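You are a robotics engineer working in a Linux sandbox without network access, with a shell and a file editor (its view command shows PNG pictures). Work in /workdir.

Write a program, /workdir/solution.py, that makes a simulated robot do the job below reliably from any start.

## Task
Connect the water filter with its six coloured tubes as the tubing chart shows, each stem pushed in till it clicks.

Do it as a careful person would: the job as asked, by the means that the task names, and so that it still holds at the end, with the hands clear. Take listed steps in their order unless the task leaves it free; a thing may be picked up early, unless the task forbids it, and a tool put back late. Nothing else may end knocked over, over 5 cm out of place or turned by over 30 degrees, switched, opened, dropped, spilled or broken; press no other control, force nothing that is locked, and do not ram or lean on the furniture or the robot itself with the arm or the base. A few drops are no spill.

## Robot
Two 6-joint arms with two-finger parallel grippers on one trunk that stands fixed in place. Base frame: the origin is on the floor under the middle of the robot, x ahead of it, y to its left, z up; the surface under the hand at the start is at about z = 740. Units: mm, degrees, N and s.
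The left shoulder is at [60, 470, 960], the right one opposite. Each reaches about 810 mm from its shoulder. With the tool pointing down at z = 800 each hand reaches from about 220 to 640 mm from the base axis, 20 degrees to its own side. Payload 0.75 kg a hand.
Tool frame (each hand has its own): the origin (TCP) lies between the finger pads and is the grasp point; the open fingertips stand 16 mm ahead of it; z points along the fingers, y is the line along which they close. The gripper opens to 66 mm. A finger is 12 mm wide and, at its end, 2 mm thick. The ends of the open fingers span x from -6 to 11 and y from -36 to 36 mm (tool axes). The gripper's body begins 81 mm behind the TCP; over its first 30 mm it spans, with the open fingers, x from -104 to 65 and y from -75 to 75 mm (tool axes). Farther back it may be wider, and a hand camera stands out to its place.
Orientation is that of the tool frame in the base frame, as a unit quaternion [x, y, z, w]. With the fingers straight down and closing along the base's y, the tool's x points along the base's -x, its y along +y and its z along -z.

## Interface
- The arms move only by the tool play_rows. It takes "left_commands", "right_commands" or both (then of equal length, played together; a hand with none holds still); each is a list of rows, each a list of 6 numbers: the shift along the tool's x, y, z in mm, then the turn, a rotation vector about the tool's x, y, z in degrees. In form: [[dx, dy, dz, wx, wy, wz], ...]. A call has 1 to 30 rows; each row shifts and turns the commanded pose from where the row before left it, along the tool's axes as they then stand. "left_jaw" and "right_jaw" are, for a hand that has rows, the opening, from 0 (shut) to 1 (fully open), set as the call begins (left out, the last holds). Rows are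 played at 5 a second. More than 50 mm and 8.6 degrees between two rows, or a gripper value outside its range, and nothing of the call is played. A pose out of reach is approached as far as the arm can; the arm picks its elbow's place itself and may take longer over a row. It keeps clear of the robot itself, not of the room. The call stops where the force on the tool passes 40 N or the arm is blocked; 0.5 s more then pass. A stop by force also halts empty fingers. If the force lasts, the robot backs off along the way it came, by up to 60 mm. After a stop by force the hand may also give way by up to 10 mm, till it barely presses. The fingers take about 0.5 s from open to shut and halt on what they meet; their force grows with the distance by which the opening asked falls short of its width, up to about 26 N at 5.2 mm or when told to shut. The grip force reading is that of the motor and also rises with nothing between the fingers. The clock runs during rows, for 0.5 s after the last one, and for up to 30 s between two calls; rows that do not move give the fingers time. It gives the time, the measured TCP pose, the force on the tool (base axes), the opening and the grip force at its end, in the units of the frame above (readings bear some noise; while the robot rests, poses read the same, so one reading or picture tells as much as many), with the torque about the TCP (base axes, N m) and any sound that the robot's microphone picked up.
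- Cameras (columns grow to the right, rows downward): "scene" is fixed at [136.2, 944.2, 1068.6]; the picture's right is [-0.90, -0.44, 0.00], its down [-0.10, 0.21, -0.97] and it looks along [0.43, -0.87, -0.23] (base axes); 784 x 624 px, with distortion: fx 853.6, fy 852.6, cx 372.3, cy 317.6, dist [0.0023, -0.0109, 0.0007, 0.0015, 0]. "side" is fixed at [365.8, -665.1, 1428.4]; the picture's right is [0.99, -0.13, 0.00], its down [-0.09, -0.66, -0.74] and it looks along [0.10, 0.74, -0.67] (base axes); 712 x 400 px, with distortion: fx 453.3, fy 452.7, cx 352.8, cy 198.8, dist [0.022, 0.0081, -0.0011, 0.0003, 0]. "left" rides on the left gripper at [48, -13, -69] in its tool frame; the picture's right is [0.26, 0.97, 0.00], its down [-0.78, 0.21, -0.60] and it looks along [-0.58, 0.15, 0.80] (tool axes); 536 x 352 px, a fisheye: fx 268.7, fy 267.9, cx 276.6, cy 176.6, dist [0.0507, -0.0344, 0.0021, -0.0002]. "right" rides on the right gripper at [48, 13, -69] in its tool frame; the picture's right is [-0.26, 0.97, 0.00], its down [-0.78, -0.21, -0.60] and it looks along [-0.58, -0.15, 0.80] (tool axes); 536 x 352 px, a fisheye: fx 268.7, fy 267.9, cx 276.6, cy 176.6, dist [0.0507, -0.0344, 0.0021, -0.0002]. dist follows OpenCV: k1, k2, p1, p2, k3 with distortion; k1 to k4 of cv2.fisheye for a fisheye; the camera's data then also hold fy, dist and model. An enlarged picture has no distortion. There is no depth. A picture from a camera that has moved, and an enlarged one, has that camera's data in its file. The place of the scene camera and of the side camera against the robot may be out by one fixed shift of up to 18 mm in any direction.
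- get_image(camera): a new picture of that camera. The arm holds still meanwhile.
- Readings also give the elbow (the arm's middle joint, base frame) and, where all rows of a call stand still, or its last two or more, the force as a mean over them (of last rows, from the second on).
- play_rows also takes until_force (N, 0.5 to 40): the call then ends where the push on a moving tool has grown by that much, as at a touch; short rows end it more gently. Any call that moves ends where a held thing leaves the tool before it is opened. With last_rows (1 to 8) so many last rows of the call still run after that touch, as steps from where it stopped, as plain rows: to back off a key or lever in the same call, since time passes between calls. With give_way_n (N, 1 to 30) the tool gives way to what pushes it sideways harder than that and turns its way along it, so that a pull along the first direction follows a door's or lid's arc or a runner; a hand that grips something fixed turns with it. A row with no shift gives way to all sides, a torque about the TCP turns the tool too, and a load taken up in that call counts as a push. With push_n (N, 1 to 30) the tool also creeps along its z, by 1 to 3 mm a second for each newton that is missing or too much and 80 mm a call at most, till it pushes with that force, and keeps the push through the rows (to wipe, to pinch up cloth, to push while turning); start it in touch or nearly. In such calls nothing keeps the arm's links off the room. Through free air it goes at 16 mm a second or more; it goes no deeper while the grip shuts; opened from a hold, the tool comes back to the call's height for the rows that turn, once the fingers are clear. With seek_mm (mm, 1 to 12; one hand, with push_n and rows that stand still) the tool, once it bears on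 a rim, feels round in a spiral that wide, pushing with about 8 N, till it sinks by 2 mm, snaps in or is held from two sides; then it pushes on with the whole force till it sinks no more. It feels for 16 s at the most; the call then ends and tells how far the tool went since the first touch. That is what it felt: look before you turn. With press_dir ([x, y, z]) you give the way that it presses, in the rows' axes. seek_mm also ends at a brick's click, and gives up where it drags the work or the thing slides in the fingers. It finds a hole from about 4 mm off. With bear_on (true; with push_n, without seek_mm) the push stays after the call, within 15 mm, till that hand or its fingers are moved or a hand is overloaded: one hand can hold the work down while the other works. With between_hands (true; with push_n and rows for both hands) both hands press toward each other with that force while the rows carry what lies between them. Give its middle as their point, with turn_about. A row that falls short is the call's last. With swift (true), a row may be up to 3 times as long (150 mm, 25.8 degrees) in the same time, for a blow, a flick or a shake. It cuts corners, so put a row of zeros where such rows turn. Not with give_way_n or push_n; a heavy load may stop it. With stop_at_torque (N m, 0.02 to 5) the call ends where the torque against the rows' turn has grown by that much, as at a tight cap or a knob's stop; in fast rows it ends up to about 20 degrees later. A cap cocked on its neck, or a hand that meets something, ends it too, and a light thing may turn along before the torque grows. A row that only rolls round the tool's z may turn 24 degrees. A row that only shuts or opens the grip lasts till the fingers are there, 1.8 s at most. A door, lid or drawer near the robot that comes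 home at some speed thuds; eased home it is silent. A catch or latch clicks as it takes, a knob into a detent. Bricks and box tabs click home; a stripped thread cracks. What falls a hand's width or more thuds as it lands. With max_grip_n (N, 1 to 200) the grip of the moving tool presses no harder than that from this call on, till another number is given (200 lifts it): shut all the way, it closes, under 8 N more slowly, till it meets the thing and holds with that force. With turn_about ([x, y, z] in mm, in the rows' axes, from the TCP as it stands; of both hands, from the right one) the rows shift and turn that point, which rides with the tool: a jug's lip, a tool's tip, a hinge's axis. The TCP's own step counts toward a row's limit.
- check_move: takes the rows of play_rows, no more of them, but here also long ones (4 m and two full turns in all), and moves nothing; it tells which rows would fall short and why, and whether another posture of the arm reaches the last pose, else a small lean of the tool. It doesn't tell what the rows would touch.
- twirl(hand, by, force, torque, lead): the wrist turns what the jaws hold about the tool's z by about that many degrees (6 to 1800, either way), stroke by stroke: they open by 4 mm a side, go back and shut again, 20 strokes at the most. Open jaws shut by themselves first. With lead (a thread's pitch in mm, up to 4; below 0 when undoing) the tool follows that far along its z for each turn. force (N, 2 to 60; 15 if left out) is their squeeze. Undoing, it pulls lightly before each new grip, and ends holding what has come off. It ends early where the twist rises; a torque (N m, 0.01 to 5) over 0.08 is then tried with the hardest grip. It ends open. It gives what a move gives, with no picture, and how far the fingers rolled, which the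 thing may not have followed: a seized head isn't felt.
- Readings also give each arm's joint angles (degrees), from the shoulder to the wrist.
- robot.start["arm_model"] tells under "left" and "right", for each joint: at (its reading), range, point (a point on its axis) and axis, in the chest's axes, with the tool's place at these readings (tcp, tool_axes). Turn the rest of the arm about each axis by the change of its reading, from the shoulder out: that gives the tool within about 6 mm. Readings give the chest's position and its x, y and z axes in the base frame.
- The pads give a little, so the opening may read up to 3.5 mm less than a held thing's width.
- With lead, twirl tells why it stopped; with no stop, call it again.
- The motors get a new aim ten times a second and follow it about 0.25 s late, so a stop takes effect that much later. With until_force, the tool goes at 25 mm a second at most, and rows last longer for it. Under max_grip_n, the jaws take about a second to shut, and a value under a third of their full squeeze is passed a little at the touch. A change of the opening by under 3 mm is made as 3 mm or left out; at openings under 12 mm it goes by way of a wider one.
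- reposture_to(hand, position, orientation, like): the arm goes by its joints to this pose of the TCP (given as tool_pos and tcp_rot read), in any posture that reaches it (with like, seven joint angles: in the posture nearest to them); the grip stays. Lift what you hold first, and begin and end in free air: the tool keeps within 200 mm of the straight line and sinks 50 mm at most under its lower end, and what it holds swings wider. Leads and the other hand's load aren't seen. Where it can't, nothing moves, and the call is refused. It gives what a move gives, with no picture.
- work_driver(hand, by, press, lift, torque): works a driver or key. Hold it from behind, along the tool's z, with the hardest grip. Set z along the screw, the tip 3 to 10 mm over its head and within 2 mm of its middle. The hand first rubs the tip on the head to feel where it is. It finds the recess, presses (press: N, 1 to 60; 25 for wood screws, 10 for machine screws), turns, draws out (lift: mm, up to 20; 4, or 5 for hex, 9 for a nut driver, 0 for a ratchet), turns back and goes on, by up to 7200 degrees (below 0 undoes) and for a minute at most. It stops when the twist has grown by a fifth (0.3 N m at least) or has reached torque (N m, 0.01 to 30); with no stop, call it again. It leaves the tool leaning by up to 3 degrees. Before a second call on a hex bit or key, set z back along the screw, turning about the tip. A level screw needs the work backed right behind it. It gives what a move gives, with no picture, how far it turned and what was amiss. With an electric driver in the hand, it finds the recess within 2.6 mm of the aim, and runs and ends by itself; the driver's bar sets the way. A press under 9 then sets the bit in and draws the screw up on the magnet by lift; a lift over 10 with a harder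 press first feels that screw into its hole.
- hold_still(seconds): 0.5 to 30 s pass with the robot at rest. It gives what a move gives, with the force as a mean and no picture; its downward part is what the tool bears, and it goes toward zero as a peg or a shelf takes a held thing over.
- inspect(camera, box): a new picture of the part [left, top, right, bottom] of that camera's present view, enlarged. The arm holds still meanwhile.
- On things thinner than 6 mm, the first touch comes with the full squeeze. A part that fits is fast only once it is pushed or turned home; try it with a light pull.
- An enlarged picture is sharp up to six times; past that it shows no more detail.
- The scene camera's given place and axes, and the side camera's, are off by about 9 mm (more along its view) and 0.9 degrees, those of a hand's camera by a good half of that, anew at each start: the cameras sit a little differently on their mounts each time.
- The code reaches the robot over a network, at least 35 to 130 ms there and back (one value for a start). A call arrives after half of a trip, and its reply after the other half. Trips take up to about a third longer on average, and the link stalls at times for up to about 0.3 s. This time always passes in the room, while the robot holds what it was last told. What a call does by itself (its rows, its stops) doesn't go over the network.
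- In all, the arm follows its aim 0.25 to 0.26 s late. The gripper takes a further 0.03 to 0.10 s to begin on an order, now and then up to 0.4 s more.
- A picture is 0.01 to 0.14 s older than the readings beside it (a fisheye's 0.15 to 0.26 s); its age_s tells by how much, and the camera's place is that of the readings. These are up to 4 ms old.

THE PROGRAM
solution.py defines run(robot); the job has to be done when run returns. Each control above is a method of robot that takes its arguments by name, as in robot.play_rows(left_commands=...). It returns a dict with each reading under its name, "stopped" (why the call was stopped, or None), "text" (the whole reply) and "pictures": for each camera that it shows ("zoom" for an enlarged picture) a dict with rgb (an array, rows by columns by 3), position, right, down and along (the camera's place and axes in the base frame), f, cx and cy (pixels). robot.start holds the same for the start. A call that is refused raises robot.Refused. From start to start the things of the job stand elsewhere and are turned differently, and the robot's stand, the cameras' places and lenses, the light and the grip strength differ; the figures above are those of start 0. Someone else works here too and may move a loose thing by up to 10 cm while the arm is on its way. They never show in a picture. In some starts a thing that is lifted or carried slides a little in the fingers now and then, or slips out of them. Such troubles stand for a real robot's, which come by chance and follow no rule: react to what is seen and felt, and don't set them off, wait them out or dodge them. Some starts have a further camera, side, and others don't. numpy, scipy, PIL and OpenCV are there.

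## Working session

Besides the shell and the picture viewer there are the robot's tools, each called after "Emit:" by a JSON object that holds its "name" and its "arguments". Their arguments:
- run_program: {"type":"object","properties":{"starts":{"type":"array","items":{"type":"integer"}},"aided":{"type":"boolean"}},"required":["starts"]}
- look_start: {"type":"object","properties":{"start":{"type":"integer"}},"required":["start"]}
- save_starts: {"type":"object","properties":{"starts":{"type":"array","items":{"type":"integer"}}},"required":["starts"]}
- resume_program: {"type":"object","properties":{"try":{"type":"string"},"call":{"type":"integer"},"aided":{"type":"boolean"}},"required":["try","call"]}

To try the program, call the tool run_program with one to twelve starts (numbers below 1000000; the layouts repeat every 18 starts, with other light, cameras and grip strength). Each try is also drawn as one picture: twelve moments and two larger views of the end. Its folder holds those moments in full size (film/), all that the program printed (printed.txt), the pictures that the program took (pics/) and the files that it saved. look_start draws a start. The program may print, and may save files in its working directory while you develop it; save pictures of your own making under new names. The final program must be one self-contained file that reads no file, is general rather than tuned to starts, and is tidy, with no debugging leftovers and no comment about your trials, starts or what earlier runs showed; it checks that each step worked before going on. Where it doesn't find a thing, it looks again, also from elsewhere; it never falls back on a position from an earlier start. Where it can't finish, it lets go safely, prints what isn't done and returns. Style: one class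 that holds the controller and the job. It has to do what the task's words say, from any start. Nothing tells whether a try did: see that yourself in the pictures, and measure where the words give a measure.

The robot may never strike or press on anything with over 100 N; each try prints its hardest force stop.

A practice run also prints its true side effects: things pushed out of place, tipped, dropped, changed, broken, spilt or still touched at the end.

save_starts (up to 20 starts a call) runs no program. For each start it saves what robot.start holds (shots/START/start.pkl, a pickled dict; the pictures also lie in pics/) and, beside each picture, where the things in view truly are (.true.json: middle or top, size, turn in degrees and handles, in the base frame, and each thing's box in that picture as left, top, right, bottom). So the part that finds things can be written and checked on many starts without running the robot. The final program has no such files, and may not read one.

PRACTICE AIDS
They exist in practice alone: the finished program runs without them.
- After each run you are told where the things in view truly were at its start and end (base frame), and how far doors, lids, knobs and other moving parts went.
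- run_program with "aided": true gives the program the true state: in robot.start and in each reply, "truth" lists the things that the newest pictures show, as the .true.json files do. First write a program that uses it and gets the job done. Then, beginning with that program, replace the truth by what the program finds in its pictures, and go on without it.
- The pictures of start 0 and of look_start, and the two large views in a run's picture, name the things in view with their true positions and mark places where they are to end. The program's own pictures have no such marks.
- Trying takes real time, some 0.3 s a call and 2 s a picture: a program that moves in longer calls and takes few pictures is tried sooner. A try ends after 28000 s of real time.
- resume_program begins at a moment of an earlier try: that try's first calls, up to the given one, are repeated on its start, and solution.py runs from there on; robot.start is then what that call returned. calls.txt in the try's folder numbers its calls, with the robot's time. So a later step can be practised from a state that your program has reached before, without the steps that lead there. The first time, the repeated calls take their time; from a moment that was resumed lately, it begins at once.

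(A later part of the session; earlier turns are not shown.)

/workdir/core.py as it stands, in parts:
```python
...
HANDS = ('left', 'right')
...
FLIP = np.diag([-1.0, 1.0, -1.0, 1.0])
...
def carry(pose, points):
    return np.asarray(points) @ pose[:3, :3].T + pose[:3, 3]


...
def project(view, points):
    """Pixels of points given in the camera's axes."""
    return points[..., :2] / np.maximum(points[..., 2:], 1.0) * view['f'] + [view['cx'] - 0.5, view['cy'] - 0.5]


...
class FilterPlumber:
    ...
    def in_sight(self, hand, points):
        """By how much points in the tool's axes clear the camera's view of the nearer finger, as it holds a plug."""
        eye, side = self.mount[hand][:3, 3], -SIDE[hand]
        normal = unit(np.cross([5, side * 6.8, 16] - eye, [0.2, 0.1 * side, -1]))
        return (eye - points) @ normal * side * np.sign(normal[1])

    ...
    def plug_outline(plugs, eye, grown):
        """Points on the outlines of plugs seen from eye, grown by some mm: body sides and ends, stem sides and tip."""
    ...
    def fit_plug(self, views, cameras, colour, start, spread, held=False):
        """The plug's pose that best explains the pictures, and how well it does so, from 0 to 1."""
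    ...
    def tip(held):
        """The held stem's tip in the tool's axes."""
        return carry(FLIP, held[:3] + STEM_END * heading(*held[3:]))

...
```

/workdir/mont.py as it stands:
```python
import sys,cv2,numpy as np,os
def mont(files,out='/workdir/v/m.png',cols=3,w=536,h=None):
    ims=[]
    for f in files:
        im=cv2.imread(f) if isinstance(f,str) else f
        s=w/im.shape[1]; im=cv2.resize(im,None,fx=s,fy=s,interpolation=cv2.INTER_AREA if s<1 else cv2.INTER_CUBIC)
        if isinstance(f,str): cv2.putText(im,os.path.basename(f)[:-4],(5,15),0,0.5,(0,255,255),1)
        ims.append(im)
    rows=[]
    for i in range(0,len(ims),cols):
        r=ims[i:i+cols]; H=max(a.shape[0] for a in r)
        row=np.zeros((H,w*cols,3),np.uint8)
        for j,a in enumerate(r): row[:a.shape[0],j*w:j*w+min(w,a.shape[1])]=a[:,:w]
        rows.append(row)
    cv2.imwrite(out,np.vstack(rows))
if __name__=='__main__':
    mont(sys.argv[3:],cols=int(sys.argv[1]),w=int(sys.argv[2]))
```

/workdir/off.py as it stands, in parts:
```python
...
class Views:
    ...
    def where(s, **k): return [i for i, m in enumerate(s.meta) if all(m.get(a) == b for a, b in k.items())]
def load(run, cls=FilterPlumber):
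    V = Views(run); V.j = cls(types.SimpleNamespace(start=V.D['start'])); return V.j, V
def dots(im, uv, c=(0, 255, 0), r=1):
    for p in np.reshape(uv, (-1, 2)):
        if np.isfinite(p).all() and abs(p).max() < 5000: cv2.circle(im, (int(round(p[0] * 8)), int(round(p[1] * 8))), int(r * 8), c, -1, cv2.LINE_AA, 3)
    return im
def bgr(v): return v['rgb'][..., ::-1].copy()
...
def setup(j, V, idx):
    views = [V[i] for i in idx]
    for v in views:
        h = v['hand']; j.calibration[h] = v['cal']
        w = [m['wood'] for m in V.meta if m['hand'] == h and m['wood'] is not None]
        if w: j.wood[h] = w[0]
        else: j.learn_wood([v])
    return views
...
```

```bash
cd /workdir && cat src/6plan.py src/6sort.py
```

```text
    # ---------------------------------------------------------------- planning

    def strain(self, hand, pose, longest=580):
        """What it costs the arm to take a pose: nothing unless it is stretched, its wrist straight or the stand too near."""
        tool = pose[:3, 3] - self.base_origin(hand)
        wrist = tool - 200 * pose[:3, 2] - self.arm[hand]['point'][1]
        stretch = np.linalg.norm(wrist)
        if stretch > longest or (tool - 120 * pose[:3, 2])[::2].sum() < STAND:
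            return np.inf
        outward, bend = wrist / stretch, np.arccos(stretch / ARM_LENGTH)
        forearm = outward * np.cos(bend) - unit([0, 0, 1] - outward[2] * outward) * np.sin(bend)
        return 0.15 * max(0, stretch - longest + 45) + 0.06 * max(0, 30 - np.degrees(np.arccos(forearm @ pose[:3, 2]))) ** 2

    def reaches(self, hand, poses):
        return all(self.angles_for(hand, pose) is not None for pose in poses)

    def fixtures(self, y, with_board=True):
        """Points around y on the seated plugs and on the front of the board."""
        rims = np.array([(x, 8 * np.cos(a), 8 * np.sin(a)) for x in range(-26, 0, 5) for a in np.linspace(0, np.pi, 5)])
        points = [PORTS[port] + rims for port in self.seated if abs(PORTS[port, 1] - y) < 100]
        if with_board:
            points += [[(x, y + aside, z) for aside in range(-120, 120, 4) if PORTS[-1, 1] - 160 < y + aside < 45
                        for x, z in ((-10, 4), (-2, 25), (-2, 50), (-2, 73), (15, 75), (40, 75), (70, 100))]]
        return np.vstack([np.zeros((0, 3))] + [np.reshape(part, (-1, 3)) for part in points])

    @staticmethod
    def crowding(pose, opening, tubes, fixtures):
        """What it costs to bring the fingers to a pose: for tubes caught or touched, and for fixtures touched."""
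        x, y, z = carry(np.linalg.inv(pose), np.vstack([tubes, fixtures])).T
        length, aside = 20 - z, abs(y) - opening / 2
        flare = np.clip(length - 3, 0, 62)
        touched = (length > 0) & (x > -6 - 0.36 * flare) & (x < 6 + 0.3 * flare) & (aside < 2.5 + 0.33 * flare)
        touched |= (length > 95) & (abs(y) < 78) & (x > np.where(length > 105, -106, -30)) & (x < 66)
        loose = np.arange(len(x)) < len(tubes)
        caught, trodden, brushed = (min(1, (touched & loose & kind).sum() / 12) for kind in (aside < 1, length < 15, True))
        return 40 * caught + 10 * trodden + 4 * brushed + 100 * (touched & ~loose).any()

    @staticmethod
    def grasp_pose(thing, grip, back=0.0):
        """The tool's pose round a plug or a piece of tube, no lower than the table allows, drawn back by some mm."""
        rotation = attitude(np.degrees(thing[3]), grip.lean + np.degrees(thing[4]), grip.roll)
        middle = thing[:3] + grip.shift * heading(*thing[3:])
        sunk = max(0, abs(rotation[2]) @ [5, grip.opening / 2 + 2, 5] - middle[2] - 0.5)
        return frame(rotation, middle - rotation @ (GRIP_POINT + [0, 0, back + sunk]))

    def other_tubes(self, colour):
        return np.vstack([cloud for other, cloud in self.tubes.items() if other != colour])

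    def clutter(self, colour, thing):
        """The points of all tubes around a plug or a piece of tube, without its own."""
        points = []
        for other, cloud in self.tubes.items():
            along, aside, above = ((cloud - thing[:3]) @ turn([0, 0, thing[3]])).T
            own = (other == colour) & (abs(along) < 45) & (abs(aside) < 12) & (abs(above) < 25)
            points.append(cloud[~own & (np.hypot(along, aside) < 90)])
        return np.vstack(points)

    def best_grip(self, hand, colour, thing, for_push):
        """The cheapest way for a hand to grasp a plug so that it can be pushed home, or else a piece of tube."""
        tubes, fixtures, grips = self.clutter(colour, thing), self.fixtures(thing[1]), []
        shifts = (-5, -2.5, 0, 3) if for_push else (0,)
        for lean, roll, shift, opening in product(range(3, 29, 5), range(-40, 41, 10), shifts, (20, 26)):
            grip = Grip(0, hand, lean, roll, shift, opening)
            pose = self.grasp_pose(thing, grip)
            cost = self.strain(hand, pose) + 0.1 * abs(roll) + (opening < 25)
            if cost == np.inf:
                continue
            shallow = (carry(np.linalg.inv(pose), thing[:3]) - GRIP_POINT)[2]
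            crowding = self.crowding(pose, opening, tubes, fixtures)
            if for_push:
                room = STEM_END - shift + 30 * np.tan(np.radians(lean)) - FINGER_ROOM
                cost += 0.2 * abs(lean - 17) + 0.3 * abs(shift + 2.5) + 2 * max(0, 5 - room) + 1.2 * max(0, shallow) ** 2
            else:
                cost += 0.2 * abs(lean - 8) + 3 * max(0, shallow - 2)
            grips.append(grip._replace(cost=cost + crowding))
            for entry in (40, 55) if for_push and 8 < crowding < 100 else ():
                outside = self.grasp_pose(thing, grip._replace(shift=shift + entry))
                extra = self.strain(hand, outside) + self.crowding(outside, opening, tubes, fixtures) + 0.1 * (entry + crowding)
                grips.append(grip._replace(cost=cost + extra + 2 * (opening < 25), entry=entry))
        feasible = (grip for grip in sorted(grips)[:60]
                    if self.reaches(hand, (self.grasp_pose(thing, grip._replace(shift=grip.shift + grip.entry), back)
                                           for back in (0, 120))))
        return next(feasible, Grip(np.inf, hand, 0, 0, 0, 0))

    def best_push(self, hand, colour, port, lean):
        """The cheapest roll with which a hand can push a plug into this port, as (cost, roll)."""
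        plug, pushes = np.r_[PORTS[port] - [BODY_END + 2, 0, 0], 0, 0], []
        tubes = self.other_tubes(colour)
        tubes = tubes[(abs(tubes - plug[:3]) < 80).all(1)]
        for roll in range(-45, 46, 5):
            poses = [self.grasp_pose(plug, Grip(0, hand, lean, roll, shift, 14)) for shift in (0, -20, -40)]
            crowding = max(self.crowding(pose, 18, tubes, self.fixtures(plug[1], False)) for pose in poses)
            pushes.append((self.strain(hand, poses[0], 568) + 0.5 * crowding + 0.15 * abs(roll), roll))
        return min(pushes)

    def best_place(self, colour, plug, port, grip, pose):
        """Where a hand that holds a tube at pose should lay its plug, as (cost, the hand's pose there)."""
        tree = cKDTree(np.vstack([self.other_tubes(colour), self.fixtures(plug[1], False), TANK])[:, :2])
        pushers = [hand for hand in HANDS if self.best_push(hand, colour, port, 17)[0] < np.inf]
        anchors = [PORTS[other] for other in CHART[colour] if other in self.seated] + [TANK] * (colour == 'yellow')
        best, slack = (np.inf, None), 260 - np.linalg.norm(pose[:2, 3] - plug[:2])
        for x, y, twist in product(range(-230, -50, 15), plug[1] + np.arange(-330, 331, 15), {0, -np.clip(plug[3], -1.2, 1.2)}):
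            place, yaw = np.array([x, y, BODY_RADIUS]), plug[3] + twist
            way = np.linalg.norm(place - plug[:3])
            cost = 0.02 * (way + abs(y - PORTS[port, 1])) + 20 * (way < 35) + 3 * abs(twist) + 15 * max(0, abs(yaw) - 0.9)
            if cost > best[0] or x < self.base_origin(grip.hand)[0] + 310:
                continue
            free = tree.query(place[:2] + np.outer([-14, -4, 6, 22], heading(yaw, 0.0)[:2]))[0]
            cost += 0.5 * np.maximum(0, [20, 24, 22, 8] - free).sum()
            goal = frame(position=place) @ frame(turn([0, 0, twist])) @ frame(position=-plug[:3]) @ pose
            if cost > best[0] or any(np.linalg.norm(goal[:3, 3] - anchor) > slack for anchor in anchors):
                continue
            cost += self.strain(grip.hand, goal) + min(
                (self.strain(hand, self.grasp_pose(np.r_[place, yaw, 0], Grip(0, hand, 15, roll, 0, 20)), 572)
                 for hand in pushers for roll in (-10, 0, 10)), default=np.inf)
            if cost < best[0]:
                best = cost, goal
        return best

    def tube_behind(self, colour, plug):
        """Poses of short pieces of a tube, following it back from its plug."""
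        cloud, place, ahead, pieces = self.tubes[colour], plug[:3] - 16 * heading(*plug[3:]), heading(plug[3], 0.0), []
        for _ in range(8):
            near = cloud[np.linalg.norm((cloud - place + 14 * ahead) * [1, 1, 0.4], axis=1) < 7]
            if len(near) > 5:
                ahead = unit(unit((place - near.mean(0)) * [1, 1, 0]) + 0.5 * ahead)
                place = near.mean(0)
                pieces.append(np.r_[place[:2], max(3, place[2] - 9), np.arctan2(ahead[1], ahead[0]), 0])
            else:
                place = place - 14 * ahead
        return pieces

    @staticmethod
    def port_of(colour, plug):
        """The port of its tube in which a plug sticks, or None."""
        tip = plug[:3] + STEM_END * heading(*plug[3:])
        return next((port for port in CHART[colour] if tip[0] > 2 and (abs(plug[:3] - PORTS[port])[1:] < [6, 10]).all()), None)

    def pair_up(self, colour):
        """Gives the plugs that aren't home their ports, as (plug, port); reopens a port whose plug has come out."""
        stuck = {self.port_of(colour, plug): plug for _, plug in self.plugs[colour][::-1]}
        loose = [(belief, plug) for belief, plug in self.plugs[colour] if self.port_of(colour, plug) is None]
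        for port in self.seated.intersection(CHART[colour]):
            spare = sum(belief > 0.5 for belief, _ in loose) > len(set(CHART[colour]) - self.seated - set(stuck))
            if spare and not self.leads_into(colour, port):
                self.seated.remove(port)
        pairs = [(stuck[port], port) for port in CHART[colour] if port in stuck and port not in self.seated]
        ports = [port for port in CHART[colour] if port not in stuck and port not in self.seated]

        def rightness(plug):
            """How far the rest of the tube lies to the left of a plug."""
            return (np.vstack([self.tubes[colour], plug[:3]]).mean(0) - plug[:3]) @ heading(plug[3] + np.pi / 2, 0.0)

        loose = sorted((plug for _, plug in loose[:len(ports)]), key=rightness)
        if len(loose) == 1 and rightness(loose[0]) > 0:
            ports.reverse()
        for plug, port in zip(loose, ports):
            # The yaw is counted so that turning it back to zero leaves no loop in the tube.
            middle = np.pi / 2 if port == CHART[colour][0] else -np.pi / 2
            pairs.append((np.r_[plug[:3], (plug[3] - middle + np.pi) % (2 * np.pi) + middle - np.pi, plug[4]], port))
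        return pairs

    def choose_plug(self):
        """The cheapest step toward connecting a plug, as (action, arguments), or None where none is found."""
        best = np.inf, None
        for colour in CHART:
            for plug, port in self.pair_up(colour):
                stuck = self.port_of(colour, plug) is not None
                base = 40 * ORDER.index(port) - 100 * stuck
                for hand in HANDS:
                    cost = base + 15 * self.setbacks['connect', port] + 150 * max(0, abs(plug[3]) - 2.1)
                    if cost < best[0]:
                        grip = self.best_grip(hand, colour, plug, True)
                        cost += grip.cost + self.best_push(hand, colour, port, grip.lean)[0]
                        if cost < best[0]:
                            best = cost, (self.connect, (colour, plug, port, grip))
                # A tube with one end home tends to spring back from where it is put.
                cost = base + (25 if self.seated.isdisjoint(CHART[colour]) else 50) + 15 * self.setbacks['shift', port]
                if cost < best[0] and not stuck:
                    holds = [(self.best_grip(hand, colour, piece, False), k, piece)
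                             for k, piece in enumerate(self.tube_behind(colour, plug)) for hand in HANDS]
                    for grip, k, piece in sorted(holds, key=lambda hold: hold[0].cost + 1.5 * hold[1])[:3]:
                        if cost + grip.cost < best[0]:
                            price, goal = self.best_place(colour, plug, port, grip, self.grasp_pose(piece, grip))
                            if cost + grip.cost + 1.5 * k + price < best[0]:
                                best = cost + grip.cost + 1.5 * k + price, (self.shift, (colour, piece, port, grip, goal))
        return best[1]

    # ---------------------------------------------------------------- sorting the loose tubes

    def loose_tubes(self):
        """The tubes that are in no port and may still be moved as a whole, as {colour: poses of its ends}."""
        tubes = {}
        for colour in LANES:
            cloud, plugs = self.tubes[colour], [plug for _, plug in self.plugs[colour][:2]]
            if (len(cloud) > 100 and self.setbacks['move', colour] < 5 and self.seated.isdisjoint(CHART[colour])
                    and all(self.port_of(colour, plug) is None for plug in plugs)):
                tubes[colour] = np.array(plugs or [np.r_[cloud[cloud[:, 0].argmax()], 0, 0]])
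        return tubes

    @staticmethod
    def looped(cloud):
        """Whether a tube crosses or touches itself."""
        cells = ((cloud - cloud.min(0))[:, :2] / 2).astype(int) + 3
        free = np.ones(cells.max(0) + 4, np.uint8)
        free[tuple(cells.T)] = 0
        areas = cv2.connectedComponentsWithStats(cv2.erode(free, np.ones((2, 2))), connectivity=4)[2][1:, cv2.CC_STAT_AREA]
        return (areas > 20).sum() > 1

    def untidy(self, views):
        """The loose tubes that are out of their lanes, twisted, hard to grasp or on one that is needed first."""
        loose, tubes = self.loose_tubes(), {}
        for colour, ends in loose.items():
            cloud, moves = self.tubes[colour], self.setbacks['move', colour]
            shifts, misses = (sum(self.setbacks[kind, port] for port in CHART[colour]) for kind in ('shift', 'connect'))
            low, high = np.percentile(cloud[:, 1], [1, 99]) - LANES[colour]
            astray = max(high, -low * (colour != 'black')) > 90 + 20 * moves + 150 * shifts or (np.cos(ends[:, 3]) < 0).any()
            twisted = np.linalg.norm(ends[0, :2] - ends[-1, :2]) < 28 or self.looped(cloud) and moves < 3
            if astray or twisted or misses > 1:
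                tubes[colour] = ends
        for colour, ends in loose.items():
            if any(other in tubes or CHART[other] > CHART[colour] for other in self.beneath(views, colour)):
                tubes[colour] = ends
        return tubes

    def beneath(self, views, colour):
        """The tubes that this one lies on."""
        return [other for other in CHART if other != colour and self.lies_across(views, colour, other) > 4]

    def room(self, colour, y):
        """How far this tube keeps from the line along which another would be laid at y."""
        along, aside, _ = (self.tubes[colour] - [WAITING_X, y, 0]).T
        return np.sort(np.r_[abs(aside[(along < 35) & (along > -200)]), np.full(11, np.inf)])[10]

    def holds_near_bend(self, colour, ends):
        """Ways to pinch a loose tube at or near its bend, as (grip, piece), best first."""
        cloud, holds = self.tubes[colour], []
        distance = np.linalg.norm(cloud[:, None, :2] - ends[:, :2], axis=2).mean(1)
        short, taken = np.sort(distance)[-10] - distance, []
        for index in np.argsort(abs(short))[:(abs(short) < 58).sum()]:
            near = cloud[np.linalg.norm(cloud[:, :2] - cloud[index, :2], axis=1) < 12]
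            place = np.r_[near[:, :2].mean(0), max(3, np.median(near[:, 2]) - 5)]
            if any(np.linalg.norm(place - other) < 12 for other in taken):
                continue
            taken.append(place)
            tangent = np.linalg.eigh(np.cov(near[:, :2].T, bias=True))[1][:, 1]
            tubes, fixtures = self.clutter(colour, np.r_[place, yaw_of(tangent), 0]), self.fixtures(place[1])
            for side, lean, roll, hand in product((1, -1), (-18, 5, 18, 30), (-27, -15, 0, 15, 27), HANDS):
                piece, grip = np.r_[place, yaw_of(side * tangent), 0], Grip(0, hand, lean, roll, 0, 24)
                pose = self.grasp_pose(piece, grip)
                if self.strain(hand, pose) < np.inf and side * tangent @ [1, -SIDE[hand]] > 0:
                    cost = self.crowding(pose, grip.opening, tubes, fixtures) + 0.6 * abs(short[index])
                    holds.append((grip._replace(cost=cost + 0.1 * (abs(lean - 5) + abs(roll))), piece))
        return sorted(holds, key=lambda hold: hold[0].cost)

    def carry_path(self, colour, ends, piece, grip, y):
        """The hand's poses that peel a tube off the table, let it hang, and lay it down with its plugs ahead at y."""
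        hand, start = grip.hand, self.grasp_pose(piece, grip)
        legs = np.linalg.norm(ends[:, :2] - piece[:2], axis=1)
        length = max(legs.max(), min(2 * LEGS[colour] - legs.min(), LEGS[colour] + 50)) + STEM_END
        axis = unit(((ends if len(ends) == 2 else self.tubes[colour]).mean(0)[:3] - piece[:3]) * [1, 1, 0])
        for forward in (0, 15, 30):
            end = frame(turn([0, 0, -yaw_of(axis)]), (WAITING_X + STEM_END - length + forward, y, 5)) @ frame(position=-piece[:3]) @ start
            if self.strain(hand, end) < np.inf:
                break
        rise = [(0.02, 0.22 * length), (0.08, 0.43 * length), (0.2, 0.65 * length), (0.4, 0.8 * length), (0.4, length + 50)]
        # The stems first meet the table while the hand draws back, so that the legs trail instead of buckling.
        fall = [(0.85, length + 50), (0.85, length + 12), (0.5, length - 12), (0.25, 0.76 * length), (0.08, 0.48 * length),
                (0, 0.2 * length), (0, 0)]
        return ([self.drawn_in(hand, frame(position=ahead * length * axis + [0, 0, up]) @ start, 0.45 * up) for ahead, up in rise]
                + [self.drawn_in(hand, frame(position=(ahead * length, 0, up)) @ end, 55 * ahead) for ahead, up in fall])

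    def drawn_in(self, hand, pose, most):
        """A pose that overstretches the arm, moved level toward the shoulder by at most so many mm."""
        inward = unit((self.base_origin(hand) + self.arm[hand]['point'][1] - pose[:3, 3]) * [1, 1, 0])
        poses = (frame(position=way * inward) @ pose for way in np.arange(0, most, 10))
        return next((near for near in poses if self.strain(hand, near) < np.inf), pose)

    def places_for(self, colour, untidy, beneath):
        """Where an untidy tube may be laid, as (cost, y): near its lane, or anywhere that clears the way for others."""
        others, places = [other for other in untidy if other != colour], []
        hinders = any(other in beneath or self.room(colour, LANES[other]) < 50 for other in others)
        now = self.tubes[colour][:, 1].mean()
        for y in range(-525, LANES['red'] + 16, 15):
            miss, rooms = abs(y - LANES[colour]), {other: self.room(other, y) for other in CHART if other != colour}
            met = {other for other in rooms if rooms[other] < 50}
            squeeze = sum(np.clip(70 - room, 0, 20) for room in rooms.values())
            aside = all(abs(y - place) > 80 for place in [now] + [LANES[other] for other in others])
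            if miss <= 45 and not met:
                places.append((0.3 * miss + squeeze, y))
            elif aside and not met and (hinders or miss < abs(now - LANES[colour]) - 60):
                places.append((50 + 0.1 * miss + squeeze, y))
            elif aside and hinders and met <= set(self.loose_tubes()) - set(untidy):
                places.append((100 + 0.1 * miss + squeeze, y))
        return sorted(places)

    def choose_move(self, views):
        """The best move of an untidy tube toward its lane, topmost tubes first, as (action, arguments), or None."""
        untidy, best = self.untidy(views), (np.inf, None)
        beneath = {colour: self.beneath(views, colour) for colour in CHART}
        for colour, ends in untidy.items():
            if any(colour in beneath[other] and other not in beneath[colour] for other in CHART):
                continue
            holds = self.holds_near_bend(colour, ends)
            for base, y in self.places_for(colour, untidy, beneath[colour]):
                base += 15 * self.setbacks['move', colour]
                for grip, piece in holds:
                    if base + grip.cost > best[0] or grip.cost > 60:
                        break
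                    path = self.carry_path(colour, ends, piece, grip, y)
                    cost = base + grip.cost + max(self.strain(grip.hand, pose) for pose in path)
                    if cost < best[0]:
                        cost += self.crowding(path[-1], grip.opening, self.other_tubes(colour), self.fixtures(y))
                    if cost < best[0] and self.reaches(grip.hand, path + [self.grasp_pose(piece, grip, 120)]):
                        best = cost, (self.move, (colour, ends, piece, grip, y))
        return best[1]
```

```bash
cd /workdir && cat src/7act.py src/9run.py dev.py; cat t41.py; cat tv.py
```

```text
    # ---------------------------------------------------------------- taking and laying down

    def descend(self, thing, grip, backs):
        return all(self.go(grip.hand, self.grasp_pose(thing, grip, back), step=12, least=1) for back in backs)

    def take(self, colour, plug, grip):
        """Looks closely at a plug and grasps it; gives its pose in the grip, or None."""
        hand, views, outside = grip.hand, [], grip._replace(shift=grip.shift + grip.entry)
        self.use(hand)
        if not self.go(hand, self.grasp_pose(plug, outside, 120), opening=grip.opening):
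            return None
        for back, spread in ((70, [4, 4, 2, 0.12, 0.1]), (30, [2, 2, 1.5, 0.05, 0.07])):
            if not self.descend(plug, outside, [back]):
                return None
            views.append(self.look(hand, carry(np.linalg.inv(self.where(hand)), plug[:3]), 170))
            plug, fit = self.fit_plug(views, [self.camera(view) for view in views], colour, plug, np.array(spread))
            plug[2] = max(plug[2], BODY_RADIUS)
            if fit < 0.28:
                self.doubts.append((colour, plug[:3]))
                return None
        slide = (grip._replace(shift=grip.shift + part * grip.entry) for part in (1, 0.7, 0.4, 0.15, 0) if grip.entry)
        if not (self.descend(plug, outside, (18, 12, 6)) and all(self.descend(plug, step, [2]) for step in slide)
                and self.descend(plug, grip, [0]) and 11 < self.grip(hand) < 23):
            return None
        grasp = np.linalg.inv(self.where(hand) @ FLIP)
        return np.r_[carry(grasp, plug[:3]) * [1, 0, 1], 0, np.arcsin((grasp[:3, :3] @ heading(*plug[3:]))[2])]

    def lift(self, hand, entry=0):
        """Draws what is held from under other tubes, the way the fingers came or else backward, and raises it above them."""
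        pose = frame(position=[0, 0, 8] - (entry or -18) * unit(self.where(hand)[:3, 0] * [1, 1, 0])) @ self.where(hand)
        grip = carry(pose, GRIP_POINT)
        return (self.go(hand, pose, step=10) and
                self.go(hand, frame(position=(min(0, -60 - grip[0]), 0, max(0, CARRY_HEIGHT - grip[2]))) @ pose, step=15))

    def lay_down(self, hand, goal):
        return self.go(hand, frame(position=(0, 0, 70)) @ goal, step=15) and self.go(hand, frame(position=(0, 0, 2)) @ goal, step=12)

    def let_go(self, hand):
        """Opens the fingers without pulling, and draws the hand back and up."""
        self.play(hand, self.holding_aim(hand))
        self.play(hand, self.aim[hand], max(24, self.reading[hand + '_gripper_width'] + 6), rest=3, max_grip_n=200)
        self.go(hand, self.where(hand) @ frame(position=(0, 0, -45)), step=10)
        self.play(hand, frame(position=(-20, 0, max(10, 170 - self.where(hand)[2, 3]))) @ self.aim[hand])
        self.repose(hand, self.aim[hand])

    def pinch(self, colour, piece, grip):
        """Centres the fingers on a piece of tube by a close look and pinches it; gives the piece's pose, or None."""
        hand, asides = grip.hand, np.arange(-25, 25.1, 0.5)
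        self.use(hand)
        if not (self.go(hand, self.grasp_pose(piece, grip, 120), opening=grip.opening) and self.descend(piece, grip, [45])):
            return None
        view = self.look(hand, carry(np.linalg.inv(self.where(hand)), piece[:3]), 170)
        across = np.outer(asides, heading(piece[3] + np.pi / 2, 0.0))
        grid = piece[:3] + across[:, None] + np.outer(range(-6, 7, 2), heading(piece[3], 0.0))
        profile = sample(self.likeness(view, colour) * view['open'], self.pixels(view, grid)).mean(1)
        profile = np.convolve(profile, np.ones(13) / 13, 'same') - 0.01 * abs(asides)
        piece = piece + np.r_[across[profile.argmax()], 0, 0]
        if profile.max() > 0.2:
            for deeper in (0.5, 4):
                self.play(hand, self.aim[hand], grip.opening)
                if not (self.descend(piece, grip, (20, 10, 3))
                        and self.go(hand, self.grasp_pose(piece, grip._replace(opening=12), -deeper), opening=12)):
                    return None
                self.play(hand, self.holding_aim(hand))  # fingers that press on the table jam as they shut
                if self.grip(hand, 14) > 3:
                    return piece
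        return None

    def shift(self, colour, piece, port, grip, goal):
        """Takes a tube behind its plug and moves it to where the plug can be grasped."""
        hand = grip.hand
        self.setbacks['shift', port] += 1
        self.setbacks['connect', port] //= 2
        if self.pinch(colour, piece, grip) is not None:
            if np.linalg.norm(goal[:3, 3] - self.where(hand)[:3, 3]) < 100:
                self.go(hand, frame(position=(0, 0, 6)) @ goal, step=10)
            elif self.lift(hand):
                self.lay_down(hand, goal)
        self.let_go(hand)

    def move(self, colour, ends, piece, grip, y):
        """Lifts a loose tube by its bend and lays it down straight at y."""
        self.setbacks['move', colour] += 1
        piece = self.pinch(colour, piece, grip)
        if piece is not None and all(self.go(grip.hand, pose, step=20) for pose in self.carry_path(colour, ends, piece, grip, y)):
            for port in CHART[colour]:
                self.setbacks['connect', port] = 0
        self.let_go(grip.hand)

    # ---------------------------------------------------------------- plugging in

    def see_held(self, hand, colour, held, spread):
        """The held plug's pose in the grip, how well that fits, and the picture that shows it."""
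        view = self.look(hand, carry(FLIP, held[:3] + 13 * heading(*held[3:])), 140, 1.4 if colour == 'white' else 0.45)
        held, fit = self.fit_plug([view], [FLIP @ self.mount[hand]], colour, held, np.array(spread), held=True)
        return held, fit * (11 < self.reading[hand + '_gripper_width'] < 16.5), view

    @staticmethod
    def tip(held):
        """The held stem's tip in the tool's axes."""
        return carry(FLIP, held[:3] + STEM_END * heading(*held[3:]))

    def depth(self, hand, held):
        """How far the held stem's tip is beyond the face of the ports."""
        return carry(self.where(hand), self.tip(held))[0]

    def see_hole(self, view, port):
        """Where a port is by this picture, or None where it is hidden or not found."""
        hand = view['hand']
        rings = self.find_rings(view, PORTS[port], (4, 4), 0.2)
        shown = self.in_sight(hand, carry(np.linalg.inv(self.where(hand)), PORTS[port])) > 3
        return rings[0][1] if shown and rings and rings[0][0] > 0.3 else None

    def bring(self, hand, held, roll, place, **options):
        """Moves the held stem's tip to a place, with the stem parallel to the ports."""
        rotation = attitude(0, -np.degrees(held[4]), roll)
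        return self.go(hand, frame(rotation, place - rotation @ self.tip(held)), **options)

    def line_up(self, hand, colour, held, roll, port):
        """Holds the stem before the port till two looks agree on its pose; gives that pose and the hole, or None."""
        hidden = 8 - self.in_sight(hand, carry(FLIP, held[:3] + (STEM_END + 30) * heading(*held[3:])))
        place = PORTS[port] - [30, 0, 0] - SIDE[hand] * max(0, hidden) * attitude(roll=roll)[:, 1]  # peers past the finger
        for look in range(3):
            if not (self.bring(hand, held, roll, place + [-8, 0, 3], step=10) and self.bring(hand, held, roll, place, least=1)):
                return None
            before = self.tip(held)
            held, fit, view = self.see_held(hand, colour, held, [1 + look / 2, 0.3, 1 + look / 2, 0.02, 0.06])
            if fit == 0 or not -3 < -np.degrees(held[4]) < 35:
                return None
            hole = self.see_hole(view, port)
            if hole is None:
                self.sight_ports(self.look(hand, carry(np.linalg.inv(self.where(hand)), PORTS[port]), 130), 10, [port])
            elif fit > 0.2 and np.linalg.norm(self.tip(held) - before) < 2.5:
                return held, hole
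        return None

    def insert(self, hand, colour, held, port):
        """Brings the held stem into the port, aiming anew after each miss, and pushes it; tells whether it got in."""
        seen, fit, _ = self.see_held(hand, colour, held, [2, 0.4, 1.5, 0.02, 0.1])
        held = seen if fit > 0.33 else held
        roll, early = self.best_push(hand, colour, port, -np.degrees(held[4]))[1], 0.0
        if fit == 0 or not self.bring(hand, held, roll, PORTS[port] + [-50, 0, CARRY_HEIGHT - PORT_HEIGHT], step=15):
            return False
        for attempt, (aside, above) in enumerate(AIMS):
            lined_up = self.line_up(hand, colour, held, roll, port)
            if lined_up is None:
                return False
            held, hole = lined_up
            for gap in (23, 16, 10, 4, -1, -5, -8):
                if gap == -8 and self.depth(hand, held) < 2.2 - early:
                    break
                place = hole + [-gap, aside, above + 0.6 * early]
                if not self.bring(hand, held, roll, place, least=1, push=np.zeros(3) if gap < 0 else None):
                    return False
                self.trace(hand, held, hole, gap)
                if gap == 16 and attempt == 0:
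                    nearer = self.see_hole(self.look(hand, self.tip(held), 130), port)
                    hole = hole if nearer is None else nearer
            depth = self.depth(hand, held)
            if depth > 3.5 - early and self.push_home(hand, held):
                return True
            # A stem that meets the face early is farther from the camera, and so lower, than it looked.
            early = np.clip(0.6 - depth, 0, 1.5)
            if not self.go(hand, frame(position=(-16, 0, 0)) @ self.where(hand)) or depth < -4 and attempt:
                return False
        return False

    def push_home(self, hand, held):
        """Pushes along the port's axis, ever more firmly, till the stem clicks; tells whether it is in the port at all."""
        start, trim, self.clicked = self.where(hand), np.zeros(3), False
        line = place = carry(start, GRIP_POINT)
        for force in PUSHES:
            self.go(hand, frame(position=[place[0] - line[0] + 2, 0, 0] + trim) @ start,
                    push=np.array([force, 0, 0]), step=50, least=1, rest=2)
            place, depth = carry(self.where(hand), GRIP_POINT), self.depth(hand, held)
            self.trace(hand, held, None, force, place - line)
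            if self.clicked or depth > 20:
                break
            if force >= 7 and depth < 7.5 or force >= 12 and depth < 8.5:
                return False
            trim = np.clip(trim + 0.5 * (line - place) * [0, 1, 1], -3, 3)
        return True

    def put_aside(self, colour, port, grip):
        """Lays a plug that is still in the fingers down where it can be grasped anew."""
        hand = grip.hand
        if self.reading[hand + '_gripper_width'] > 5 and self.lift(hand):
            plug = np.r_[carry(self.where(hand), GRIP_POINT), yaw_of(-self.where(hand)[:3, 0]), 0]
            pose = self.grasp_pose(plug, grip._replace(roll=np.clip(grip.roll, -10, 10)))
            goal = self.best_place(colour, plug, port, grip, pose)[1]
            if goal is not None:
                self.lay_down(hand, goal)

    def connect(self, colour, plug, port, grip):
        """Takes a plug to its port and pushes it home, which only the click tells."""
        hand, held = grip.hand, self.take(colour, plug, grip)
        self.clicked = False
        if held is not None and self.port_of(colour, plug) is not None:
            self.push_home(hand, held)
        elif held is not None and not (self.lift(hand, grip.entry) and self.insert(hand, colour, held, port)):
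            self.clicked = False
            self.put_aside(colour, port, grip)
        if self.clicked:
            self.seated.add(port)
        else:
            self.setbacks['connect', port] += 1
        self.let_go(hand)

    # ---------------------------------------------------------------- the job

    def next_step(self):
        untidy = self.untidy(self.survey(*FRONT_ROW))
        step = self.choose_plug()
        if len(self.seated) < len(PORTS) and (step is None or untidy):
            step = self.choose_move(self.survey(*BACK_ROW)) or step or self.choose_plug()
        return step

    def work(self):
        for hand in HANDS:
            self.park(hand)
        if all(self.get_bearings(hand) for hand in HANDS):
            for _ in range(MOST_STEPS):
                step = self.next_step()
                if step is None:
                    break
                action, arguments = step
                try:
                    action(*arguments)
                except self.robot.Refused:
                    self.let_go(self.active)
        self.park(self.active)
        for colour, ports in CHART.items():
            for port in set(ports) - self.seated:
                print(f'Not done: the {colour} tube is not home in port {port}.')


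def run(robot):
    FilterPlumber(robot).work()

# ======== development harness ========
import pickle, builtins, time, traceback, sys
def fl(a, n=1): return ' '.join(f'{float(x):.{n}f}' for x in np.ravel(a))
np.set_printoptions(precision=2, suppress=True, linewidth=220)
_log = []
def dbg(*a, **k):
    if not _log: _log.append(open('dbg.txt', 'w'))
    builtins.print(*a, file=_log[0], flush=True, **k)
class Proxy:
    def __init__(s, robot):
        s.robot = robot; s.start = robot.start; s.Refused = robot.Refused; s.n = 0; s.calls = []; s.truth = robot.start.get('truth')
    def __getattr__(s, name):
        f = getattr(s.robot, name)
        def g(**k):
            r = f(**k); s.n += 1
            if r.get('truth'): s.truth = r['truth']
            s.calls.append((name, k, {a: b for a, b in r.items() if a != 'pictures'}))
            return r
        return g
class Dev(FilterPlumber):
    def __init__(s, robot):
        s.views = []; s.moves = []; s.steps = []; s.hole = PORTS[0]; s.found = {}
        super().__init__(robot)
    def look(s, hand, *a, **k):
        v = super().look(hand, *a, **k); v['n'] = s.robot.n; v['tag'] = sys._getframe(1).f_code.co_name; v['truth'] = s.robot.truth; v['i'] = len(s.views)
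        v['cal'] = s.calibration[hand].copy(); v['mount'] = s.mount[hand].copy(); v['wood'] = s.wood.get(hand)
        s.views.append({k: x for k, x in v.items() if k in ('f','cx','cy','hand','read','opening','jacobian','n','tag','truth','i','cal','mount','wood','shade')})
        return v
    def fit_plug(s, views, cameras, colour, start, spread, held=False):
        p, f = super().fit_plug(views, cameras, colour, start, spread, held)
        s.views[views[-1]['i']].setdefault('fits', []).append(dict(camera=cameras[-1], colour=colour, start=start, spread=spread, held=held, plug=p.copy(), fit=f))
        if views[-1]['tag'] != 'survey': dbg(f"  v{views[-1]['i']} {'held' if held else views[-1]['tag']} {colour} {fl(p[:3])} {fl(np.degrees(p[3:]))} fit {f:.2f}" + (f' tip {fl(s.tip(p))} w {views[-1]["opening"]}' if held else ''))
        return p, f
    def see_hole(s, view, port):
        r = super().see_hole(view, port); s.views[view['i']]['hole'] = r
        dbg('    hole', None if r is None else fl(r - PORTS[port])); s.hole = PORTS[port] if r is None else r
        return r
    def find_fingers(s, h, v):
        m = s.mount[h][:3, 3].copy(); q = super().find_fingers(h, v); dbg('fingers', h, f'{q:.2f}', fl(s.mount[h][:3, 3] - m)); return q
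    def get_bearings(s, h):
        r = super().get_bearings(h)
        if r:
            m = s.calibrate(h); c = s.calibration[h]; dbg('cal', h, len(m), f'{np.median(m):.2f} {m.max():.2f}', fl(c[:3] + BOARD_GUESS), '|', fl(np.degrees(c[3:10])), '|', fl(c[10:13]), fl(np.degrees(c[13:])))
        return r
    def survey(s, *a):
        v = super().survey(*a); s.surveys.append(dict(views=[x['i'] for x in v], plugs=dict(s.plugs), tubes={c: p.astype(np.float16) for c, p in s.tubes.items()})); return v
    def next_step(s):
        before = set(s.seated); t = time.process_time(); s.surveys = []; r = super().next_step()
        s.steps.append(dict(s.surveys[-1], surveys=s.surveys, seated=before, setbacks=Counter(s.setbacks), n=s.robot.n,
                            step=r and (0, r[0].__name__, [tuple(a) if isinstance(a, Grip) else a for a in r[1]])))
        dbg(f'STEP {len(s.steps) - 1} views {s.surveys[0]["views"][0]}-{s.surveys[-1]["views"][-1]} call {s.robot.n} t {s.reading["t"]:.0f} cpu {time.process_time() - t:.0f} seated {sorted(s.seated)}' + (f' REOPENED {before - s.seated}' if before - s.seated else ''))
        if r and r[0].__name__ == 'move':
            c, ends, piece, g, y = r[1]; dbg(f'MOVE {c} port {y} cost 0 at {fl(piece[:3], 0)} {np.degrees(piece[3]):.0f} grip {g.cost:.0f} {g.hand} {fl(g[2:], 0)}')
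        elif r:
            a = r[1]; g = a[3]; dbg(f'{r[0].__name__.upper()} {a[0]} port {a[2]} cost 0 at {fl(a[1][:3], 0)} {fl(np.degrees(a[1][3:]), 0)} grip {g.cost:.0f} {g.hand} {fl(g[2:], 0)}' + (f' -> {fl(a[4][:3, 3], 0)}' if len(a) > 4 else ''))
        s.save(); return r
    def pinch(s, colour, piece, grip):
        r = super().pinch(colour, piece, grip); dbg('  pinch', None if r is None else fl(r[:3] - piece[:3])); return r
    def connect(s, colour, plug, port, *a):
        s.hole = PORTS[port]; r = super().connect(colour, plug, port, *a); dbg('RESULT', colour, port, port in s.seated, 'call', s.robot.n); return r
    def grip(s, h, *a):
        w = super().grip(h, *a); dbg('  grip', w, 'call', s.robot.n); return w
    def trace(s, h, held, hole, gap, off=None):
        t = carry(s.where(h), s.tip(held)) - s.hole
        if off is not None: dbg(f'      push {gap:.0f} tip {fl(t)} grip {fl(off)} F {fl(s.reading.get(h + "_mean force", s.reading[h + "_force"]), 0)}', 'CLICK' * s.clicked)
        elif gap < 5: dbg(f'     gap {gap} tip {fl(t)} F {fl(s.reading[h + "_force"], 0)}')
    def go(s, h, goal, *a, **k):
        if s.angles_for(h, goal) is None: dbg('   UNREACHABLE', sys._getframe(1).f_code.co_name, h, fl(goal[:3, 3], 0))
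        return super().go(h, goal, *a, **k)
    def play(s, h, goal, *a, **k):
        q0 = s.inverse(h, s.read_pose(h)); c0 = s.inverse(h, s.aim[h]); r = super().play(h, goal, *a, **k); who = sys._getframe(1).f_code.co_name
        s.moves.append((h, who, q0, c0, s.inverse(h, s.read_pose(h)), s.inverse(h, goal), r, s.robot.n, s.reading[h + '_force'], s.reading[h + '_gripper_width']))
        if not r: dbg('   STOP', s.robot.n, s.reading['stopped'])
        if 'thud' in s.reading['text']: dbg('   THUD', s.robot.n)
        return r
    def save(s):
        st = dict(s.robot.start); st['pictures'] = {k: {a: b for a, b in p.items() if a != 'rgb'} for k, p in st['pictures'].items()}
        pickle.dump(dict(start=st, views=s.views, calls=s.robot.calls, moves=s.moves, steps=s.steps), open('D.pkl', 'wb'))
def run(robot):
    d = Exp(Proxy(robot))
    try: d.work()
    except Exception: dbg(traceback.format_exc()); builtins.print('EXC', traceback.format_exc()[-300:])
    d.save(); builtins.print('seated', len(d.seated), 'steps', len(d.steps))
# refit held views with the present code and compare with the log
from off import *
import sys
for run in sys.argv[1:]:
    j,V=load(run); out={h:[] for h in HANDS}
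    for i in [i for i in V.where(tag='see_held') if 'hole' in V.meta[i]][::2][:12]:
        v=setup(j,V,[i])[0]; f=v['fits'][0]; h=v['hand']
        p,q=j.fit_plug([v],[f['camera']],f['colour'],f['start'],f['spread'],True)
        m=j.in_sight(h,carry(FLIP,p[:3]+58*heading(*p[3:])))
        out[h].append(np.r_[j.tip(p)-j.tip(f['plug']),j.tip(p)[1],f['fit'],q,m])
    for h in HANDS:
        if out[h]: A=np.array(out[h]); print(run[-2:],h[0],len(A),'dtip',fl(A[:,:3].mean(0),1),'sd',fl(A[:,:3].std(0),1),'y',fl(A[:,3].mean(),1),fl(A[:,3].std(),1),'fit',fl(A[:,4:6].mean(0)),'margin',fl(A[:,6].mean(),1))
# tv.py cols width run:step[:which]... : the take/held views of steps
from off import *
import sys,re
cols,w=int(sys.argv[1]),int(sys.argv[2]); ims=[]; cache={}
for a in sys.argv[3:]:
    r,k,*which=a.split(':'); run=r if '/' in r else sorted(glob.glob(f'runs/*_start{r}'))[-1] if '_' not in r else 'runs/'+r.replace('_','_start')
    if run not in cache: cache[run]=load(run)
    j,V=cache[run]; S=V.D['steps']; k=int(k); idx=list(range(S[k]['views'][-1]+1, S[k+1].get('surveys',[S[k+1]])[0]['views'][0] if k+1<len(S) else len(V)))
    if which and which[0]=='s': p=S[k]['step'][2][1]; idx=sorted(S[k]['views'],key=lambda i:abs(j.camera(setup(j,V,[i])[0])[1,3]-p[1]))[:1]
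    elif which: idx=[idx[int(x)] for x in which[0].split(',') if -len(idx)<=int(x)<len(idx)]
    for i in idx:
        v=setup(j,V,[i])[0]; im=bgr(v); F=v.get('fits',[])
        if v['tag']=='survey':
            F=[]; c=j.pixels(v,p[:3][None])[0]; e=j.pixels(v,(p[:3]+28*heading(*p[3:]))[None])[0]; cv2.arrowedLine(im,tuple(c.astype(int).tolist()),tuple(e.astype(int).tolist()),(255,0,255),1,cv2.LINE_AA)
            c=np.clip(c,150,im.shape[0]-150).astype(int); im=cv2.resize(im[c[1]-150:c[1]+150,c[0]-150:c[0]+150],(640,640),interpolation=cv2.INTER_CUBIC)
        im=(255*(im/255.)**.75).astype(np.uint8)
        for f in F:
            cam=f['camera']; dots(im,project(v,carry(np.linalg.inv(cam),np.concatenate(j.plug_outline(f['plug'][None],cam[:3,3],0),1))),(255,0,255),1.5)
        cv2.putText(im,f"{r}:{k} v{i} "+' '.join(f"{f['fit']:.2f}" for f in F),(5,30),0,1,(0,255,255),2); ims.append(im)
mont(ims,cols=cols,w=w)
```

```bash
cd /workdir && cat > t42.py <<'E'
# overlay of refit held views with hidden mask
from off import *
import sys
ims=[]
for run in sys.argv[1:]:
    j,V=load(run)
    idx=[i for i in V.where(tag='see_held') if 'hole' in V.meta[i]]
    out=[]
    for h in HANDS:
        ii=[i for i in idx if V.meta[i]['hand']==h][:3:2]
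        for i in ii:
            v=setup(j,V,[i])[0]; f=v['fits'][0]
            p,q=j.fit_plug([v],[f['camera']],f['colour'],f['start'],f['spread'],True)
            im=bgr(v); im=(255*(im/255.)**.7).astype(np.uint8); cam=f['camera']
            P=np.concatenate(j.plug_outline(p[None],cam[:3,3],0),1)[0]
            vis=j.in_sight(h,carry(FLIP,P))>0
            px=project(v,carry(np.linalg.inv(cam),P))
            dots(im,px[vis],(255,0,255),2); 
            if (~vis).any(): dots(im,px[~vis],(0,255,255),2)
            cv2.putText(im,f"{run[-2:]} {h} {q:.2f} y{j.tip(p)[1]:.1f} cam{j.mount[h][1,3]:.0f}",(5,30),0,1,(0,255,255),2); ims.append(im)
mont(ims,cols=4,w=400)
E
python3 t42.py runs/034_start47 runs/034_start48 runs/034_start49; ls runs | tail -15
```

```text
033_start41
033_start51
033_start53
034_start43
034_start45
034_start46
034_start47
034_start48
034_start49
034_start50
034_start51
034_start52
034_start53
034_start54
034_start59
```

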